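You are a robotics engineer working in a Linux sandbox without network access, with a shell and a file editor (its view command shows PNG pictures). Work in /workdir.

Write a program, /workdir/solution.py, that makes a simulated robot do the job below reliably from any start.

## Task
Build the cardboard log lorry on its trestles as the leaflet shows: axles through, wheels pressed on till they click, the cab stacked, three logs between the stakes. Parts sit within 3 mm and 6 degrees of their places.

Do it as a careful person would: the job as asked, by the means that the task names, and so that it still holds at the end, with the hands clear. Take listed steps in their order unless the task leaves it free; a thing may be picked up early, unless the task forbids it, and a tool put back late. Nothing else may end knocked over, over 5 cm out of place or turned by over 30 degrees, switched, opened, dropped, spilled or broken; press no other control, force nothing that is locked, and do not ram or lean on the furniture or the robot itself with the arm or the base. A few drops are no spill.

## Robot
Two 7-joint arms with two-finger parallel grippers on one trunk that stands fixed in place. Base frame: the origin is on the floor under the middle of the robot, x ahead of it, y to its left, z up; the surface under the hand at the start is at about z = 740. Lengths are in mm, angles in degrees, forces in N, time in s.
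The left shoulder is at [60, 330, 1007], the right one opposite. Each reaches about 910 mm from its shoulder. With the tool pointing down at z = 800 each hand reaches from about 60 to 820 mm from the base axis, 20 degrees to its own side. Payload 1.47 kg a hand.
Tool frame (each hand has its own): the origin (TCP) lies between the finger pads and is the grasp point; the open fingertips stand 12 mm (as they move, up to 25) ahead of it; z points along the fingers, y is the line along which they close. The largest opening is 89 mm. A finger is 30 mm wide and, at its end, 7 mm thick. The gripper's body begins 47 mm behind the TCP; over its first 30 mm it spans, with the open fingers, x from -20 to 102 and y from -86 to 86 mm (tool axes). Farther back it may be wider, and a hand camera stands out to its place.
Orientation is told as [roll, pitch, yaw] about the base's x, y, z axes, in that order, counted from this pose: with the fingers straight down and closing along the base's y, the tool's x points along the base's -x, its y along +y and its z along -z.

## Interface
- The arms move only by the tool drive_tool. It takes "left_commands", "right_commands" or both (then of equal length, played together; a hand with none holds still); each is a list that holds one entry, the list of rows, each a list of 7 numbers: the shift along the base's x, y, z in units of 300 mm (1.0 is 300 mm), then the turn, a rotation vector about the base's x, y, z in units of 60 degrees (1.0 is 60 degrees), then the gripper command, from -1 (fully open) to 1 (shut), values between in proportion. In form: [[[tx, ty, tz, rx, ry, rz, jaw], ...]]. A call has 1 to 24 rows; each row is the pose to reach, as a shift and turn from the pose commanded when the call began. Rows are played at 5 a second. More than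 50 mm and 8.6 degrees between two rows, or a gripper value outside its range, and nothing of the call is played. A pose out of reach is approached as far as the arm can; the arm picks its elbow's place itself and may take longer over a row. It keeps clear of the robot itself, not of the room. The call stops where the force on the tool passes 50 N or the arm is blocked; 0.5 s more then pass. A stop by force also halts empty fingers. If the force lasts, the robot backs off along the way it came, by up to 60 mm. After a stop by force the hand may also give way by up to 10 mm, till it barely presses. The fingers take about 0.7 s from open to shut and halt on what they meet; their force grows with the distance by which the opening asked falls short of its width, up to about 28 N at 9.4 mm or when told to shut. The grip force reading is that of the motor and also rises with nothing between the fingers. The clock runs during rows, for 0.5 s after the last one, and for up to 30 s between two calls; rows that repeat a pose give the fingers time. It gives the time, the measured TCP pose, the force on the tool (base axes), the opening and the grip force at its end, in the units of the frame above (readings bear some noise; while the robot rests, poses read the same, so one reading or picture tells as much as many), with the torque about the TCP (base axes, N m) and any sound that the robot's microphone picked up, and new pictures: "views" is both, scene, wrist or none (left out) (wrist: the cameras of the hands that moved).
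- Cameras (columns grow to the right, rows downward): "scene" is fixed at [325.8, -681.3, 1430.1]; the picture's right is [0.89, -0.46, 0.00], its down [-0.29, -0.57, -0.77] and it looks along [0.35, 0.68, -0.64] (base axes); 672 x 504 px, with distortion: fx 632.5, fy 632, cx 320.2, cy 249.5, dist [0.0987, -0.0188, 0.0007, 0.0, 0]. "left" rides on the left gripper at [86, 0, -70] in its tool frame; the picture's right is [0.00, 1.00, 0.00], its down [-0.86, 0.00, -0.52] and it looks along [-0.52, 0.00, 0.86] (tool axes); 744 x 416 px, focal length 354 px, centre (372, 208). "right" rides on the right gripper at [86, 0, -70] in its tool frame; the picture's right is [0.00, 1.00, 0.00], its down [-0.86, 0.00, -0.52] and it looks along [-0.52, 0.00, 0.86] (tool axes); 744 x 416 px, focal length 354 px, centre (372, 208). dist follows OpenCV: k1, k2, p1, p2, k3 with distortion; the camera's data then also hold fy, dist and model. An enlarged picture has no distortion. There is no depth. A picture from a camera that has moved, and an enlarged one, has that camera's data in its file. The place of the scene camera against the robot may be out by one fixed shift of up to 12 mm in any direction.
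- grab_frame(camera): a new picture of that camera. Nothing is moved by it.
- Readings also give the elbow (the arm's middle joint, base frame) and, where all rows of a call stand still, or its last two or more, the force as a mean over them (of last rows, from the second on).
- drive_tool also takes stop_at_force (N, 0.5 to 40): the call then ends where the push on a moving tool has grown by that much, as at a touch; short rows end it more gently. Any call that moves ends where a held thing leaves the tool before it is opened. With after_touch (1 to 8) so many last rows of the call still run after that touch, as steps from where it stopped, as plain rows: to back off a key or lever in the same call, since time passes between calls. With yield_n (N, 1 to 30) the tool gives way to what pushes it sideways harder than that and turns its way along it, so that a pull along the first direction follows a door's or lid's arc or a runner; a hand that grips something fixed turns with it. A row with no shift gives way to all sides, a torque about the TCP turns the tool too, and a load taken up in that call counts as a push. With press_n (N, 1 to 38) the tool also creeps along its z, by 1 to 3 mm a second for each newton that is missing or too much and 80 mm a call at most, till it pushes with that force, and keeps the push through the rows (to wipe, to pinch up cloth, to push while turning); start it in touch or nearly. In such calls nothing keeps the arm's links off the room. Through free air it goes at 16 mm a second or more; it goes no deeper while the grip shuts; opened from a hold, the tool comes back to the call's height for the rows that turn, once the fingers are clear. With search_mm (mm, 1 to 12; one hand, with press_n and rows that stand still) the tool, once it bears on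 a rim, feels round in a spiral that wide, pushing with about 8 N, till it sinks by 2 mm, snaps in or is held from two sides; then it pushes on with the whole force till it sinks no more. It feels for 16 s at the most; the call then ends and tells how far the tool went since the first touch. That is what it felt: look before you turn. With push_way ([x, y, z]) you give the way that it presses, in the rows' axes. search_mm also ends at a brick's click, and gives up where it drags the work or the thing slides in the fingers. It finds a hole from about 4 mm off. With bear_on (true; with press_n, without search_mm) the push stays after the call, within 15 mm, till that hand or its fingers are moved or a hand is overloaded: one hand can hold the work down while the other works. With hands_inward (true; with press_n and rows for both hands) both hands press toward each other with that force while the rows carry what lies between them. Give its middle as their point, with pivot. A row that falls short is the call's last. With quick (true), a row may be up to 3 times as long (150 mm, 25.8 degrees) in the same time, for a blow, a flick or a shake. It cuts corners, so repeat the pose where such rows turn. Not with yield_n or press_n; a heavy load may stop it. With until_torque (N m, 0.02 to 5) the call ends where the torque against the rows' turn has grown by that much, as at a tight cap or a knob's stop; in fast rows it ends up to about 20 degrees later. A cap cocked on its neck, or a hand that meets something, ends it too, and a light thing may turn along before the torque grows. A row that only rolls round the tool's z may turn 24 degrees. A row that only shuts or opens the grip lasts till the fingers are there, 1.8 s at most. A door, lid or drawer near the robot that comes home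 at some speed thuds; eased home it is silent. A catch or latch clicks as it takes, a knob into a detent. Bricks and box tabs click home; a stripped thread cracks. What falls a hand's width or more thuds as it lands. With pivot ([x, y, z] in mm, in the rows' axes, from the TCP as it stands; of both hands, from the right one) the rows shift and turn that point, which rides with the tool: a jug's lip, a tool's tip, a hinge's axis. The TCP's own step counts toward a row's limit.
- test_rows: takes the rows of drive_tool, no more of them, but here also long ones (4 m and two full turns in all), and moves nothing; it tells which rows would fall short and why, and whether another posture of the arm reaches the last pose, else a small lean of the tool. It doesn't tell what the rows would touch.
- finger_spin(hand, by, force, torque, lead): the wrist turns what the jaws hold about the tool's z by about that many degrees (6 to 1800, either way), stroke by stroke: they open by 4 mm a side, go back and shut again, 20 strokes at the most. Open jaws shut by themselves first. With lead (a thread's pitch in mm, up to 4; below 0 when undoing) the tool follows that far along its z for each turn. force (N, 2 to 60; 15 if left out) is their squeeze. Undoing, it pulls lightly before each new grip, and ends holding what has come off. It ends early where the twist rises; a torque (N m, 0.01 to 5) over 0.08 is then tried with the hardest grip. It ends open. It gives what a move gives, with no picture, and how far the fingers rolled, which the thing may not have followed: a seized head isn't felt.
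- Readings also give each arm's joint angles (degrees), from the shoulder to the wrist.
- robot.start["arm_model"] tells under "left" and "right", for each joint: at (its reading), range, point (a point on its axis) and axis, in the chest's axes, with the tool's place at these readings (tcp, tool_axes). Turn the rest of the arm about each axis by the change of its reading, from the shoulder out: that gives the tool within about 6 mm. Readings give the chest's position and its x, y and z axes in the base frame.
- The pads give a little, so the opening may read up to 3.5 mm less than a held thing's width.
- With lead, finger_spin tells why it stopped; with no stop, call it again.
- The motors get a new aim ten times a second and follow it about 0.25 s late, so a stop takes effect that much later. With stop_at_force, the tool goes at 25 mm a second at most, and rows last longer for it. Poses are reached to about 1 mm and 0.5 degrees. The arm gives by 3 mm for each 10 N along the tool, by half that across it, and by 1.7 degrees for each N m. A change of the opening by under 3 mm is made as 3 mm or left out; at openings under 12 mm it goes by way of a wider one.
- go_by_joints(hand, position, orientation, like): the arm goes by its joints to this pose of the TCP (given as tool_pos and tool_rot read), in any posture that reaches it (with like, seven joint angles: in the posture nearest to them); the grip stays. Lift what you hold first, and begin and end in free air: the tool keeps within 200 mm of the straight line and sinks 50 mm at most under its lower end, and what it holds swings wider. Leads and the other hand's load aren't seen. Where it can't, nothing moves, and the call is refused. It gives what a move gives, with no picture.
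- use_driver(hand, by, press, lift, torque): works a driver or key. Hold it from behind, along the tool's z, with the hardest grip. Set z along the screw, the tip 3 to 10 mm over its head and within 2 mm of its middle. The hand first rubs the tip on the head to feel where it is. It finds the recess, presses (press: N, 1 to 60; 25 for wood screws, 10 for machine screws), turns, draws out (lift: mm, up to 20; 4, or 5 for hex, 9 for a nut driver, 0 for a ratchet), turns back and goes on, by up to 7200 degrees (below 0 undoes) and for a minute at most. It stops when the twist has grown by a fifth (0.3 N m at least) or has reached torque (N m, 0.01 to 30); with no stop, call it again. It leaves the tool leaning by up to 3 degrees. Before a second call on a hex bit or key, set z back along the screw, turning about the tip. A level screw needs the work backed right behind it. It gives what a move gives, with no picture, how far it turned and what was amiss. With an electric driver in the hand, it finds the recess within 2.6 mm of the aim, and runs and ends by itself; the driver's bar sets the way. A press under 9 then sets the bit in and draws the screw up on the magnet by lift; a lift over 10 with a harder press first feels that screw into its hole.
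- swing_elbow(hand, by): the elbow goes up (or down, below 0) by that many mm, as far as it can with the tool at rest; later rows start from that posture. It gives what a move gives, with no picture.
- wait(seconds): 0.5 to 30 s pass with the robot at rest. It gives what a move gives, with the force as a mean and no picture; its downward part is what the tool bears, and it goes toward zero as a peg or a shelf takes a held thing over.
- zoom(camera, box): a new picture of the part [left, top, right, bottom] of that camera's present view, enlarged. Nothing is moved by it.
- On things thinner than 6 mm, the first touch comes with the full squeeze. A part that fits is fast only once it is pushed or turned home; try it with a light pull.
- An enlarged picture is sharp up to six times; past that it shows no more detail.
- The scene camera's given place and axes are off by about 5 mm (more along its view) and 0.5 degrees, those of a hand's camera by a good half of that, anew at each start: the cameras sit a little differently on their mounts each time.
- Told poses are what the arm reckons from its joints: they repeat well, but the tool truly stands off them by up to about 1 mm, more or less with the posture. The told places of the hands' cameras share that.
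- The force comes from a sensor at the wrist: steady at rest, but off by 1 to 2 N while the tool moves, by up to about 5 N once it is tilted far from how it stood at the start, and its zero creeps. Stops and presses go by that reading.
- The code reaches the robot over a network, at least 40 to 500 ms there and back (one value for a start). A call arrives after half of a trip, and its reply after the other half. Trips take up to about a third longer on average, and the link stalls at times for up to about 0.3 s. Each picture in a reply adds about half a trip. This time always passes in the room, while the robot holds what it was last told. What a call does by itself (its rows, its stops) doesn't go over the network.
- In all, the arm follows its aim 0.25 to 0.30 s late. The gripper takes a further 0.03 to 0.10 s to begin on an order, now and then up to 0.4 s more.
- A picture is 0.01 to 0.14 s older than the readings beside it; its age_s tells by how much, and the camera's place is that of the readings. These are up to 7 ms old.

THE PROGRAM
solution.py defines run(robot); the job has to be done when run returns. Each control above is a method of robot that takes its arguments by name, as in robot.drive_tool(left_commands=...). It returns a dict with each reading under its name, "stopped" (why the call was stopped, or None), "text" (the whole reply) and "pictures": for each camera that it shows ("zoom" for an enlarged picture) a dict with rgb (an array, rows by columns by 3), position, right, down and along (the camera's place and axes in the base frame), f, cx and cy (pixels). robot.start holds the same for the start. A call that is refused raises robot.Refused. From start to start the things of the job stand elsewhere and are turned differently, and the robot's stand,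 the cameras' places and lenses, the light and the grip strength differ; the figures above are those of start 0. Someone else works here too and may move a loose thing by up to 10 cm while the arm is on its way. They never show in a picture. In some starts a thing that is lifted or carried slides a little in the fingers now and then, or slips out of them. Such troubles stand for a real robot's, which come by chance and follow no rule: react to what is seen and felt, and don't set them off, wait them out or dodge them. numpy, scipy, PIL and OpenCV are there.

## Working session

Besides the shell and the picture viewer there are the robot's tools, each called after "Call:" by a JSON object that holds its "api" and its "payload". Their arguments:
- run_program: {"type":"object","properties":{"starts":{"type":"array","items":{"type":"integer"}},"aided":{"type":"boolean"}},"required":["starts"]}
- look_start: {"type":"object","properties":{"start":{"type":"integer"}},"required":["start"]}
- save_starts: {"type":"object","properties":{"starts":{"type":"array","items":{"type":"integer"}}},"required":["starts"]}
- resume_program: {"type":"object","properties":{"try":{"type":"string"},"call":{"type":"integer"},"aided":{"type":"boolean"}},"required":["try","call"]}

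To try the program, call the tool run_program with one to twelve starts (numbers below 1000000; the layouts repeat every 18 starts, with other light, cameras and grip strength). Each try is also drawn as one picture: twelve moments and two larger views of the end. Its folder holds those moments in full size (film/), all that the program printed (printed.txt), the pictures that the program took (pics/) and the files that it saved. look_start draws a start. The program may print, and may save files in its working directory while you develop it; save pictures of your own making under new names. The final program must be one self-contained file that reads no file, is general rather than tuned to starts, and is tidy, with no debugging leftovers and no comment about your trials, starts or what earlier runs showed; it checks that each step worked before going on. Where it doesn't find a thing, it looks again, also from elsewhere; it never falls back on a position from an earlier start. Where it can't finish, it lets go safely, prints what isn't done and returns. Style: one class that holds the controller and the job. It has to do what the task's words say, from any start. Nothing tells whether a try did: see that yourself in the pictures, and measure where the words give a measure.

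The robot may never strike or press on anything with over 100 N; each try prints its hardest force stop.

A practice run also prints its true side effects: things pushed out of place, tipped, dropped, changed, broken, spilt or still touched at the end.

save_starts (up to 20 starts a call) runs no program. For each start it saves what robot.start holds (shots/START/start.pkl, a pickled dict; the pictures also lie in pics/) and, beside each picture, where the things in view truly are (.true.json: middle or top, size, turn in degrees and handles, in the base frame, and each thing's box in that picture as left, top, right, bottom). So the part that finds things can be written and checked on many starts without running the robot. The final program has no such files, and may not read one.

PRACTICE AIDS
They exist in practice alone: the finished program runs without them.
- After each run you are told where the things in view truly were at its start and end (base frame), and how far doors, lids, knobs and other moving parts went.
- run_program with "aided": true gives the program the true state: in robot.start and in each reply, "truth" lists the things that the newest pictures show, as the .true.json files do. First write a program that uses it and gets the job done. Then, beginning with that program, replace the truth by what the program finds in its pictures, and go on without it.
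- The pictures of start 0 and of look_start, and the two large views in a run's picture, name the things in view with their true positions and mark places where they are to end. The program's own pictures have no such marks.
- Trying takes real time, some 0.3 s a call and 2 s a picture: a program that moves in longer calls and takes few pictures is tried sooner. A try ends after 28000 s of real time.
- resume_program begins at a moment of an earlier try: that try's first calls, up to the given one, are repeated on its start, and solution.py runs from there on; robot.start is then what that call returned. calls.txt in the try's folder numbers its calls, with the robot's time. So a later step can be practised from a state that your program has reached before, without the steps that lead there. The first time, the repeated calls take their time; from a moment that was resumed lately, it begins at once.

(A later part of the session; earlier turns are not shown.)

View /workdir/dev/m.jpg

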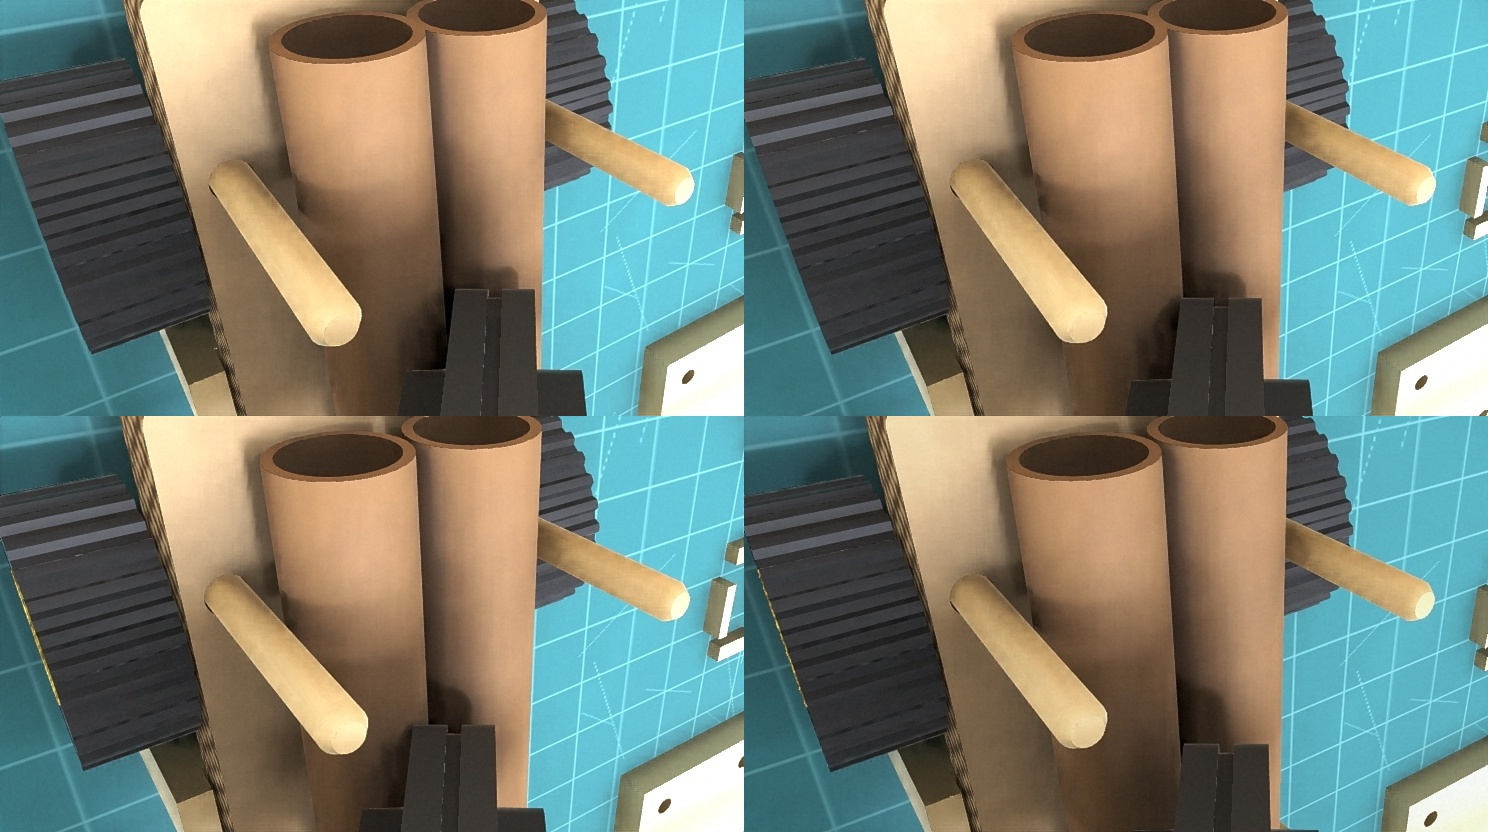

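```bash
cd /workdir/dev; wc -l a_geom.py b_kit.py c_ctrl.py d_job.py dbg.py; ls; ls ../runs | tail -8
```

```text
  716 a_geom.py
  114 b_kit.py
  417 c_ctrl.py
  518 d_job.py
  151 dbg.py
 1916 total
a_geom.py
b_ctrl.py
b_kit.py
bak25
bak28
c_ctrl.py
d_job.py
data.py
dbg.py
dr.py
e1.py
e10.py
e11.py
e12.py
e13.py
e14.py
e15.py
e16.py
e17.py
e18.py
e19.py
e2.py
e20.py
e21.py
e22.py
e23.py
e24.py
e25.py
e26.py
e27.py
e28.py
e29.py
e3.py
e30.py
e31.py
e32.py
e4.py
e5.py
e6.py
e7.py
e8.py
e9.py
ed.py
ev.sh
gr.py
lg.sh
lib0.py
lo.py
m.jpg
meas.py
mk.py
mont.py
nl.sh
old_a_geom.py
old_b_ctrl.py
old_c_ctrl.py
old_d_job.py
pl.sh
rg.sh
sc.py
sl.py
sv.py
t_cast.py
t_col.py
t_f2.py
t_f3.py
t_find.py
t_grid.py
t_h2.py
t_h3.py
t_h4.py
t_h5.py
t_h6.py
t_h7.py
t_h8.py
t_h9.py
t_held.py
t_hl.py
t_hl2.py
t_jaw.py
t_l.py
t_loc.py
t_mid.py
t_p2.py
t_plan.py
t_stock.py
t_wheel.py
vis0.py
x1.py
x2.py
x20.py
x3.py
x4.py
x_drop.py
x_roll.py
x_roll2.py
039_start65
039_start66
039_start67
039_start68
039_start69
040_start65
041_start69
042_start69
```

```bash
cd /workdir/dev; cat d_job.py
```

```text
    # ------------------------------------------------------------------------------------------ planning

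    def stance(self, hand, part, frame, grasp, opening, way, near):
        """The cheapest way to have the part at that pose in this grasp: cost, the tool's pose, its least gap.

        Loose cab blocks in the way count for less than other things, since they can be set aside.
        """
        movable = [other for other in self.loose("bonnet", "window") if other is not part]
        fixed = self.obstacles(part, *movable)
        soft = [solid for other in movable for solid in part_boxes(other.kind, other.pose)]
        cloud = skin(hand_boxes(np.eye(4), opening))
        best = (np.inf, None, -np.inf)
        for same in symmetries(part.kind):
            tool = level(part.kind, frame) @ same @ grasp
            cost = (0.03 * angle(tool[:3, 2], -Z) + 0.15 * abs(90 - angle(tool[:3, 1], Z))
                    + 0.01 * abs(self.wrist(hand, tool)[0] - self.wrist(hand, near)[0])
                    + 0.1 * max(abs(self.wrist(hand, tool)[0] - 180) - 135, 0)
                    + 25 * sum(norm(skew[:3, 3]) < 6 and norm(turn_of(skew)) < 15 for skew in inv(tool) @ self.balked))
            if cost < best[0] and self.reaches(hand, tool) and abs(tool[2, 1]) < 0.7:
                back = self.way_up(tool) if way is None else way
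                points = np.vstack([apply(tool, cloud) + k * back for k in (0, 8, 20)])
                room = gaps(points, fixed)
                cost += np.sum(0.2 * np.maximum(7 - room, 0) + 25 * np.maximum(0.6 - room, 0))
                cost += np.sum(np.clip(2 * (7 - gaps(points, soft)), 0, 14))
                if cost < best[0]:
                    best = (cost, tool, room.min())
        return best

    @staticmethod
    def way_up(tool):
        """The steepest way along which open fingers leave what lies between them."""
        return unit(Z - tool[:3, 1] * tool[2, 1])

    def plan(self, hand, part, goal, way):
        """The best grasp with which the hand can both take the part and hold it at the goal."""
        best = SimpleNamespace(cost=np.inf)
        for grasp, width, cost in grasps(part.kind):
            if cost < best.cost:
                pick = self.stance(hand, part, part.pose, grasp, width + 9, None, self.tool(hand))
                if cost + pick[0] < best.cost:
                    put = self.stance(hand, part, goal, grasp, width + 3, way, pick[1])
                    if cost + pick[0] + put[0] < best.cost:
                        best = SimpleNamespace(cost=cost + pick[0] + put[0], hand=hand, grasp=grasp, width=width,
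                                               goal=goal, pick=pick[1], put=put[1], room=pick[2])
        return best

    def seat_pose(self, seat):
        """Where the seat now is; a wheel's seat is on its axle."""
        if seat.kind == "wheel":
            return seat.axle.part.pose @ pose(-2 * WHEEL_Y * Y) @ HALF_TURN
        return self.chassis.pose @ seat.pose

    def way_of(self, seat):
        return self.chassis.pose[:3, :3] @ seat.way

    def hand_at(self, frame):
        return "left" if frame[1, 3] > 0 else "right"

    def work_zones(self, without=None):
        """The room that axles and wheels need, where they lie and on their way to the chassis."""
        zones = [box(level(part.kind, part.pose), (-34, -34, -25), (34, 34, 25))
                 for part in self.loose("wheel", "axle") if part is not without]
        for seat in self.seats:
            if seat.part is None and seat.kind in ("wheel", "axle"):
                zones.append(box(self.chassis.pose @ seat.pose, (-32, 0, -25), (32, seat.mouth + 45, 25)))
        return zones

    def free_spot(self, part, hand, shunned=()):
        """The poses in which the part may be laid on a clear place on the hand's side of the mat."""
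        rest, _ = resting_poses(part.kind)[part.kind in ("roof", "stake")]
        spots = lattice(np.arange(-110, 111, 10), SIDE[hand] * np.arange(-60, 311, 10), [20])
        room = np.minimum(distances(spots, [*self.things(part), *self.holders, *shunned]),
                          distances(spots, self.work_zones(part)) + 12)
        spot = spots[np.argmax(np.minimum(room, 66) - 0.01 * norm(spots - part.pose[:3, 3]))]
        yaws = {"axle": [0], "wheel": [180], "log": [90]}.get(part.kind, (0, 90, 180, 270))
        return [pose(spot * [1, 1, 0], yaw * Z) @ pose(-centre_of(part.kind) * [1, 1, 0]) @ rest for yaw in yaws]

    # ------------------------------------------------------------------------------------------ handling

    def pick(self, part, plan):
        """Take the part as planned. Tells whether the hand now holds it."""
        hand, up = plan.hand, self.way_up(plan.pick)
        part.pose = plan.pick @ inv(plan.grasp)
        self.gap[hand] = WIDE_OPEN if part.kind in BLOCKS else plan.width + 24
        if not self.travel(hand, moved(plan.pick, (62 - min(plan.pick[2, 3], 35)) * up + 15 * Z), [plan.pick]):
            return False
        views = [self.look(hand)]
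        if not any(self.refit(each, part, (3, 3, 0.4, tilt, tilt, 3))
                   for each in (self.close_ups(views, part), views) for tilt in (0.5, 4)):
            self.doubted.append(part.pose[:3, 3])
            self.forget(part)
            return False
        tool = part.pose @ plan.grasp
        self.gap[hand] = plan.width + 9
        self.handled.add(part.kind)
        self.steer(hand, moved(tool, 24 * up))
        if not self.steer(hand, tool, pace=5, stop_at_force=TOUCH):
            self.balked = np.append(self.balked, [tool], axis=0)
            self.back_off(hand, 40 * up)
            self.forget(part)
            return False
        astray = inv(tool) @ self.tool(hand)                           # closing, the pads take out the rest of it
        grasp = plan.grasp @ pose(astray[:3, 3] * [1, 0, 1], turn_of(astray) * Y)
        self.grip(hand, max(plan.width - SQUEEZE[part.kind], 0))
        force, opening = self.reply[hand + "_grasp_force"], self.opening(hand)
        self.load[hand], part.state = SimpleNamespace(part=part, grasp=grasp, force=force, opening=opening,
                                                      width=plan.width, sighted=False), "held"
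        if force < 3 or not 0.4 * plan.width < opening < plan.width + 2:
            self.balked = np.append(self.balked, [tool], axis=0)
            self.lose(hand)
            return False
        gripped = self.aimed(hand)
        if not self.move(hand, moved(gripped, self.way_out(part)), pace=4, stop_at_force=FIRM) and self.holds(hand):
            self.move(hand, gripped, pace=3, stop_at_force=TOUCH)
            self.let_go(hand, "loose")
            self.back_off(hand, 45 * Z)
            return False
        return True

    def way_out(self, part):
        """The shift that frees a part: back along a seat's way in if it lies in one, or else up."""
        for seat in self.seats:
            astray, way = (part.pose - self.chassis.pose @ seat.pose)[:3, 3], self.way_of(seat)
            if seat.kind == part.kind and norm(np.cross(astray, way)) < 6 and -10 < astray @ way < seat.mouth + 2:
                return (seat.mouth + 10 - astray @ way) * way
        return 18 * Z

    def let_go(self, hand, state):
        """Open the fingers just enough to free the load, and note where it then lies."""
        load, self.load[hand] = self.load[hand], None
        load.part.pose, load.part.state = self.tool(hand) @ inv(load.grasp), state
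        self.grip(hand, load.width + (3 if load.width > 12 else 8))

    def lose(self, hand):
        """Give up a load that is not in the fingers as it should be, and draw the hand back."""
        part = self.load[hand].part
        self.let_go(hand, "loose")
        self.forget(part)
        self.back_off(hand, 45 * Z)

    def lay_down(self, hand, goals):
        """Set the load down on the mat, at the handiest of these poses. Tells whether it got there."""
        load = self.load[hand]
        _, tool, room = min((self.stance(hand, load.part, goal, load.grasp, load.width + 3, None, self.tool(hand))
                             for goal in goals), key=lambda stance: stance[0])
        if room < 0 or not self.travel(hand, moved(tool, 50 * Z), [tool]):
            return False
        self.move(hand, moved(tool, 16 * Z), pace=5, stop_at_force=TOUCH)
        self.steer(hand, moved(tool, 0.3 * Z), pace=4, stop_at_force=TOUCH)
        if (self.tool(hand) - tool)[2, 3] > 3:
            self.back_off(hand, 30 * Z)
            return False
        self.let_go(hand, "loose")
        self.back_off(hand, 15 * Z, 30 * Z)
        return True

    def put_back(self, hand):
        """Be rid of the load: lay it where it was found, or on a free spot, or else on whatever is below it."""
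        part = self.load[hand].part
        goals, shunned = [part.home], []
        while self.holds(hand) and len(shunned) < 5:
            if self.lay_down(hand, goals):
                part.home = part.pose
                return
            shunned += part_boxes(part.kind, goals[0])[:1]
            goals = self.free_spot(part, hand, shunned)
        if self.holds(hand):
            self.move(hand, moved(self.aimed(hand), -self.aimed(hand)[2, 3] * Z), pace=5, stop_at_force=TOUCH)
        self.lose(hand)

    def plan_aside(self, part):
        """The best plan to move a part to a free spot."""
        side = {"axle": "left", "wheel": "right"}.get(part.kind, self.hand_at(part.pose))
        goals = self.free_spot(part, side)
        for hand in (side, OTHER[side]):
            best = min((self.plan(hand, part, goal, None) for goal in goals), key=lambda plan: plan.cost)
            if np.isfinite(best.cost):
                break
        return best

    def set_aside(self, part, plan):
        """Move a part to a free spot as planned. Tells whether that went well."""
        if not (np.isfinite(plan.cost) and self.pick(part, plan)):
            return False
        part.home = plan.goal
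        self.put_back(plan.hand)
        return any(part is other for other in self.parts)

    def in_the_way(self, part, seat, plan):
        """A loose block that hinders this plan, if there is one."""
        needed = hand_boxes(plan.pick, plan.width + 9) + (self.work_zones() if seat.kind in ("wheel", "axle") else [])
        for other in self.loose("bonnet", "window"):
            if other is not part and gaps(skin(part_boxes(other.kind, other.pose)), needed).min() < 1.5:
                return other
        return None

    def way_in(self, hand, seat):
        """The tool's pose at which the load is let go, and the one from which it starts in."""
        load, way = self.load[hand], self.way_of(seat)
        for short in seat.shorts:
            _, tool, room = self.stance(hand, load.part, moved(self.seat_pose(seat), short * way), load.grasp,
                                        load.width + 3, way, self.tool(hand))
            if room > 0.4:
                return tool, moved(tool, (seat.mouth + HOVER - short) * way)
        return None, None

    def hover(self, hand, ready, way, tool):
        """Bring the load to the pose from which it goes in along `way` till the tool is at `tool`."""
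        if norm((ready - self.tool(hand))[:3, 3]) < 15:
            return True
        if way[2] > 0.5:
            return self.travel(hand, ready, [tool])
        if not self.travel(hand, moved(ready, 40 * Z), [tool]):
            return False
        if not self.move(hand, ready, pace=5, stop_at_force=TOUCH):
            self.back_off(hand, 45 * Z)
            return False
        return True

    def insert(self, hand, seat):
        """Bring the load to its seat, sight it in, slide it home and let go. Tells whether all of that went well."""
        load, helper = self.load[hand], OTHER[hand]
        part, way, vain = load.part, self.way_of(seat), []
        for _ in range(4):
            near, peg = self.tool(helper), np.zeros((0, 3))
            if seat.kind == "wheel":
                axle = seat.axle.part
                axle.pose = self.seat_pose(seat.axle) @ pose(-WHEEL_Y * Y, -AXLE_SAG * X) @ pose(WHEEL_Y * Y)
                near, peg = pusher(axle.pose), apply(axle.pose, [(0, k - AXLE_TIP, 3.5) for k in (0, 8)])
            tool, ready = self.way_in(hand, seat)
            if tool is None or not self.hover(hand, ready, way, tool):
                return False
            post = self.vantage(helper, part.kind, ready @ inv(load.grasp), [ready, tool], near, peg, vain)
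            if post is not None:
                self.gap[helper] = WIDE_OPEN
                self.travel(helper, post)
            if not (self.hover(hand, ready, way, tool) and self.holds(hand)):
                return False
            views = self.measure(hand)
            if views is None:
                vain.append(self.tool(helper))
                continue
            if seat.kind == "wheel":
                self.refit([self.zoom(view, peg, 12) for view in views], axle, (0.4, 2, 0.3, 0.2, 0.01, 0.3))
                self.brace(helper, axle.pose, 0.5)
            tool, ready = self.way_in(hand, seat)
            if tool is None or not self.hover(hand, ready, way, tool):
                return False
            entered = self.slide_in(hand, tool, way, norm((ready - tool)[:3, 3]) - HOVER, seat.lead)
            if entered and (seat.kind != "log" or self.sits_firm(hand, tool)):
                self.let_go(hand, "fitted")
                short = (part.pose - self.seat_pose(seat))[:3, 3] @ way
                part.pose = moved(self.seat_pose(seat), short * way * (way[2] < 0.5))
                self.leave(hand, way)
                return True
            if not self.holds(hand):
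                return False
            self.move(hand, moved(self.aimed(hand), ((ready - self.aimed(hand))[:3, 3] @ way) * way), pace=5)
            if seat.kind == "wheel":
                self.push_axle(helper, seat.axle)
        return False

    def give_up(self, hand, seat):
        """End an insertion that failed. Tells whether the part slipped out of the fingers into its seat's way."""
        load, way = self.load[hand], self.way_of(seat)
        part, astray = load.part, (self.tool(hand) @ inv(load.grasp) - self.seat_pose(seat))[:3, 3]
        if self.holds(hand) or norm(np.cross(astray, way)) > 15:
            self.put_back(hand)
            if not load.sighted:                                       # it may have slid far in the fingers
                self.forget(part)
            return False
        self.let_go(hand, "fitted")
        self.leave(hand, way)
        seat.part = part
        if self.check(hand, seat) is None:
            self.forget(part)
            seat.part = None
        return seat.part is not None

    def leave(self, hand, way):
        """Draw the open fingers back from a part that came in along that way."""
        self.back_off(hand, *([12 * way, 14 * (way + Z)] if way[2] < 0.5 else [16 * way, 26 * way]))

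    def sits_firm(self, hand, tool):
        """Look whether the load came down with the tool to that pose, sitting in the fingers as it was last seen."""
        load = self.load[hand]
        expected = self.tool(hand) @ inv(load.grasp)
        if (self.tool(hand) - tool)[2, 3] > 3 or not self.holds(hand) or self.measure(hand) is None:
            return False
        return norm(np.cross(Z, (load.part.pose - expected)[:3, 3])) < 1.5

    def slide_in(self, hand, tool, way, depth, lead):
        """Steer the load to the mouth, `depth` before the tool's last pose, and slide it in as far as it goes lightly.

        Tells whether it got in by `lead` at least; in that stretch, a part that meets a rim is tried a little aside.
        """
        lags = []
        for before in (9, 6, 3):
            aim = moved(tool, np.mean(lags or [self.lag(hand)], axis=0))
            if not self.move(hand, moved(aim, (depth + before) * way), pace=5, stop_at_force=TOUCH):
                return False
            lags.append(self.lag(hand))
        rest, start = self.force(hand), depth + 3
        for distance, turn in PECKS:
            aside = distance * apply(pose(turn=turn * way), unit(np.cross(X, way)))
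            aside[2] = max(aside[2], -1)                                                   # a tyre just clears the mat
            aim = moved(tool, np.mean(lags[-3:], axis=0) + aside)
            going = self.move(hand, moved(aim, start * way), moved(aim, max(depth - lead, 0) * way),
                              pace=1.5, stop_at_force=FIRM)
            if going and (self.force(hand) - rest) @ way < 1.2:
                self.move(hand, aim, pace=4, stop_at_force=FIRM)
                return self.holds(hand)
            start = (self.tool(hand) - tool)[:3, 3] @ way + 5
            self.move(hand, moved(aim, start * way), pace=4)
            lags = lags * going + [self.lag(hand) + GIVE * (self.force(hand) - rest)]          # a stop resets the aim
            if not self.holds(hand):
                break
        return False

    def brace(self, hand, hub, gap):
        """Bring the shut fingers to that gap from a wheel's outer face."""
        tool, out = pusher(hub), hub[:3, 1]
        self.gap[hand] = 0
        if norm((tool - self.tool(hand))[:3, 3]) > 12:
            self.travel(hand, moved(tool, 14 * out + 35 * Z), [tool])
            self.move(hand, moved(tool, 10 * out), pace=5, stop_at_force=TOUCH)
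        return self.steer(hand, moved(tool, gap * out), pace=3, stop_at_force=TOUCH)

    def push_axle(self, hand, seat):
        """Push an axle the rest of its way with the shut fingers."""
        self.brace(hand, seat.part.pose, 2)
        seat.part.pose = self.seat_pose(seat)
        out = seat.part.pose[:3, 1]
        self.steer(hand, pusher(moved(seat.part.pose, 0.4 * out)), pace=3, stop_at_force=FIRM)
        self.back_off(hand, 10 * out, 20 * Z + 10 * out)

    def nudge_log(self, seat):
        """While a log lies too near the deck's middle, push it toward its stakes with the edge of the shut fingers."""
        part, side, hand = seat.part, np.sign(seat.pose[1, 3]), self.hand_at(seat.pose)
        for beyond in (1.4, 2.4):
            views = [self.look(each) for each in SIDE]
            self.refit_chassis(views)
            goal, out = self.seat_pose(seat), side * self.chassis.pose[:3, 1]
            part.pose = moved(goal, -out)
            seen = self.refit(self.close_ups(views, part), part, (2, 2, 0.15, 1, 0.2, 1))
            short = (goal - part.pose)[:3, 3] @ out
            flank = goal[:3, 3] + RODS["log"][0] * unit(Z - out)
            tool = tool_at(flank, heading(-self.chassis.pose[:3, 0]), 35 * np.cross(Z, out))
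            tool = tool @ pose((0, 7 * side, -fingertip(0)))
            if not seen or short < 1.1 or not self.reaches(hand, tool):
                return
            groove, self.gap[hand] = moved(tool, -(short + 2) * out), 0
            if not self.travel(hand, moved(groove, 40 * Z), [groove]):
                return
            if all(self.steer(hand, moved(groove, height * Z), pace=4, stop_at_force=TOUCH) for height in (7, -0.5)):
                self.move(hand, moved(self.aimed(hand), (short + 2 + beyond) * out), pace=1, stop_at_force=TOUCH)
            self.back_off(hand, 5 * Z - out, 35 * Z)

    def press_wheel(self, hand, seat):
        """Press the wheel on between both hands, evenly and a little harder each time. Tells whether it clicked.

        Arms that bear on something also push across, so each step takes that out again.
        """
        axle, helper, edge = seat.axle.part, OTHER[hand], 15 * X + fingertip(0) * Z
        self.brace(helper, axle.pose, 0.3)
        self.brace(hand, seat.part.pose, 1)
        axis = axle.pose[:3, 1]
        inward, across = {hand: axis, helper: -axis}, np.eye(3) - np.outer(axis, axis)
        rest, start = ({each: read(each) for each in SIDE} for read in (self.force, self.aimed))
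        hubs, clicks = {each: apply(self.tool(each), edge) for each in SIDE}, self.clicks
        for _ in range(36):
            force = {each: self.force(each) - rest[each] for each in SIDE}
            push = {each: -force[each] @ inward[each] for each in SIDE}
            if self.clicks > clicks or max(push.values()) > HARDEST_PRESS:
                break
            paths = {}
            for each in SIDE:
                ahead = 3.0 if min(push.values()) > 1.5 else 1.5 * (push[each] < 1.5) * (1 if each == hand else 0.3)
                step = (across @ (0.7 * (hubs[each] - apply(self.tool(each), edge)) + GIVE * force[each])
                        + inward[each] * (ahead + 0.5 * (push[OTHER[each]] - push[each])))
                paths[each] = [moved(self.aimed(each), share * step) for share in (0.5, 1)]
            if not self.drive(paths):
                break
        paths = {}
        for each in SIDE:                                              # ease the push off evenly, then draw back
            eased = moved(start[each], inward[each] * (inward[each] @ (self.tool(each) - start[each])[:3, 3]))
            paths[each] = [moved(eased, share * (self.aimed(each) - eased)[:3, 3]) for share in np.linspace(1, 0, 7)]
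            paths[each] += [moved(eased, -k * inward[each] + max(k - 10, 0) * 2 * Z) for k in (4, 10, 16, 22)]
        self.drive(paths)
        if self.clicks > clicks:
            axle.pose = self.seat_pose(seat.axle)
        seat.part.pose = self.seat_pose(seat)
        return self.clicks > clicks

    # ------------------------------------------------------------------------------------------ the job

    def in_place(self, seat, views):
        """Whether the views show the seat's part in its place; None if they don't show it at all."""
        part, goal = seat.part, self.chassis.pose @ seat.pose
        if not self.refit(views, part, (2, 2, 1, 1, 1, 1)):
            return None
        distance, turn = offset(seat.kind, part.pose, goal)
        if seat.kind in ("axle", "wheel"):
            part.pose = goal @ pose(apply(inv(goal), part.pose[:3, 3]) * Y)
        return distance < 2.8 and turn < 5.5

    def check(self, hand, seat):
        """Look whether the seat's part sits in its place; in doubt look again from all round, and along its way in."""
        views = [self.look(each) for each in SIDE]
        self.refit_chassis(views)
        if self.in_place(seat, self.close_ups(views, seat.part)):
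            return True
        views = self.look_round(hand, self.seat_pose(seat)[:3, 3])
        if not self.refit_chassis(views):
            raise RuntimeError("the chassis no longer sits on its trestles")
        goal = self.seat_pose(seat)
        shifts = np.vstack([np.arange(0, seat.mouth + 1)[:, None] * self.way_of(seat), (seat.part.pose - goal)[:3, 3]])
        scores = likeness(views, seat.kind, goal, shifts, 1.5, self.things(seat.part))[0] - 0.005 * norm(shifts)
        seat.part.pose = moved(goal, shifts[scores.argmax()])
        return self.in_place(seat, views)

    def secure(self, hand, seat):
        """Push the part home if it needs that. Tells whether it then sits right; None if it is gone."""
        for _ in range(2 if seat.kind in ("axle", "wheel") else 1):
            if seat.kind == "wheel" and self.press_wheel(hand, seat):
                return True
            if seat.kind == "axle":
                self.push_axle(hand, seat)
            if seat.kind == "log" and seat.pose[1, 3] != 0:
                self.nudge_log(seat)
            verdict = self.check(hand, seat)
            if verdict is None or (verdict and seat.kind != "wheel"):
                return verdict
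        return False

    def take_off(self, seat):
        """Take a part that sits badly off the lorry and lay it back. Tells whether it came off."""
        part = seat.part
        part.state, hand = "loose", self.hand_at(part.home)
        plan = self.plan(hand, part, part.home, None)
        if np.isfinite(plan.cost) and plan.room > -0.5 and self.pick(part, plan):
            self.put_back(hand)
            if seat.kind == "wheel":                                   # it may click with its other face inward
                part.pose = part.home = part.pose @ HALF_TURN
        elif any(part is other for other in self.parts):
            part.state = "fitted"
            return False
        return True

    def choose(self, seat):
        """The loose part that is best fitted to the seat, and the plan for it."""
        way = self.way_of(seat)
        goal = moved(self.seat_pose(seat), seat.shorts[-1] * way)
        options = []
        for part in self.loose(seat.kind):
            first = self.hand_at(goal if way[2] < 0.5 else part.pose)
            plan = self.plan(first, part, goal, way)
            if plan.cost > AWKWARD and way[2] > 0.5:
                plan = min(plan, self.plan(OTHER[first], part, goal, way), key=lambda plan: plan.cost)
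            options.append((plan.cost + 0.01 * norm((part.pose - goal)[:3, 3]), part, plan))
        if not options:
            raise RuntimeError(f"no {seat.kind} was found")
        return min(options, key=lambda option: option[0])[1:]

    def install(self, seat):
        """Fetch a part and fit it to the seat; look round and start over when that goes wrong."""
        trouble_at = self.seat_pose(seat)[:3, 3] if not self.loose(seat.kind) else None
        for _ in range(10):
            for hand in SIDE:
                if self.winding(hand) > 60:
                    self.park(hand)
            if trouble_at is not None:
                self.search(seat.kind, trouble_at)
            part, plan = self.choose(seat)
            trouble_at = part.pose[:3, 3]
            hindrance = self.in_the_way(part, seat, plan) if np.isfinite(plan.cost) else None
            if hindrance:
                trouble_at = None if self.set_aside(hindrance, self.plan_aside(hindrance)) else hindrance.pose[:3, 3]
            elif plan.cost > AWKWARD and (aside := self.plan_aside(part)).cost < plan.cost - 20:
                trouble_at = None if self.set_aside(part, aside) else trouble_at
            elif not np.isfinite(plan.cost):
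                self.doubted.append(trouble_at)
                self.forget(part)
            elif self.pick(part, plan):
                hand = plan.hand
                inserted, trouble_at = self.insert(hand, seat), (trouble_at + self.tool(hand)[:3, 3]) / 2
                if not inserted and not self.give_up(hand, seat):
                    continue
                seat.part = part
                seat.done = self.secure(hand, seat)
                if seat.done is None:
                    self.forget(part)
                elif seat.done or not self.take_off(seat):
                    return
                seat.part = None
        raise RuntimeError(f"the {seat.name} could not be fitted")

    def build(self):
        """Do the leaflet's steps in their order, clear the hands away, and say how far that got."""
        try:
            self.survey()
            for seat in self.seats:
                self.install(seat)
        except (RuntimeError, self.robot.Refused) as trouble:
            print("Stopped:", trouble)
        for hand in SIDE:
            if self.load[hand]:
                self.put_back(hand)
            self.park(hand)
        undone = [seat.name for seat in self.seats if not seat.done]
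        print("Not done: " + ", ".join(undone) if undone else "The lorry is built.")
        if self.cracks:
            print("A crack was heard: a part may be broken.")


def run(robot):
    LorryBuilder(robot).build()
```

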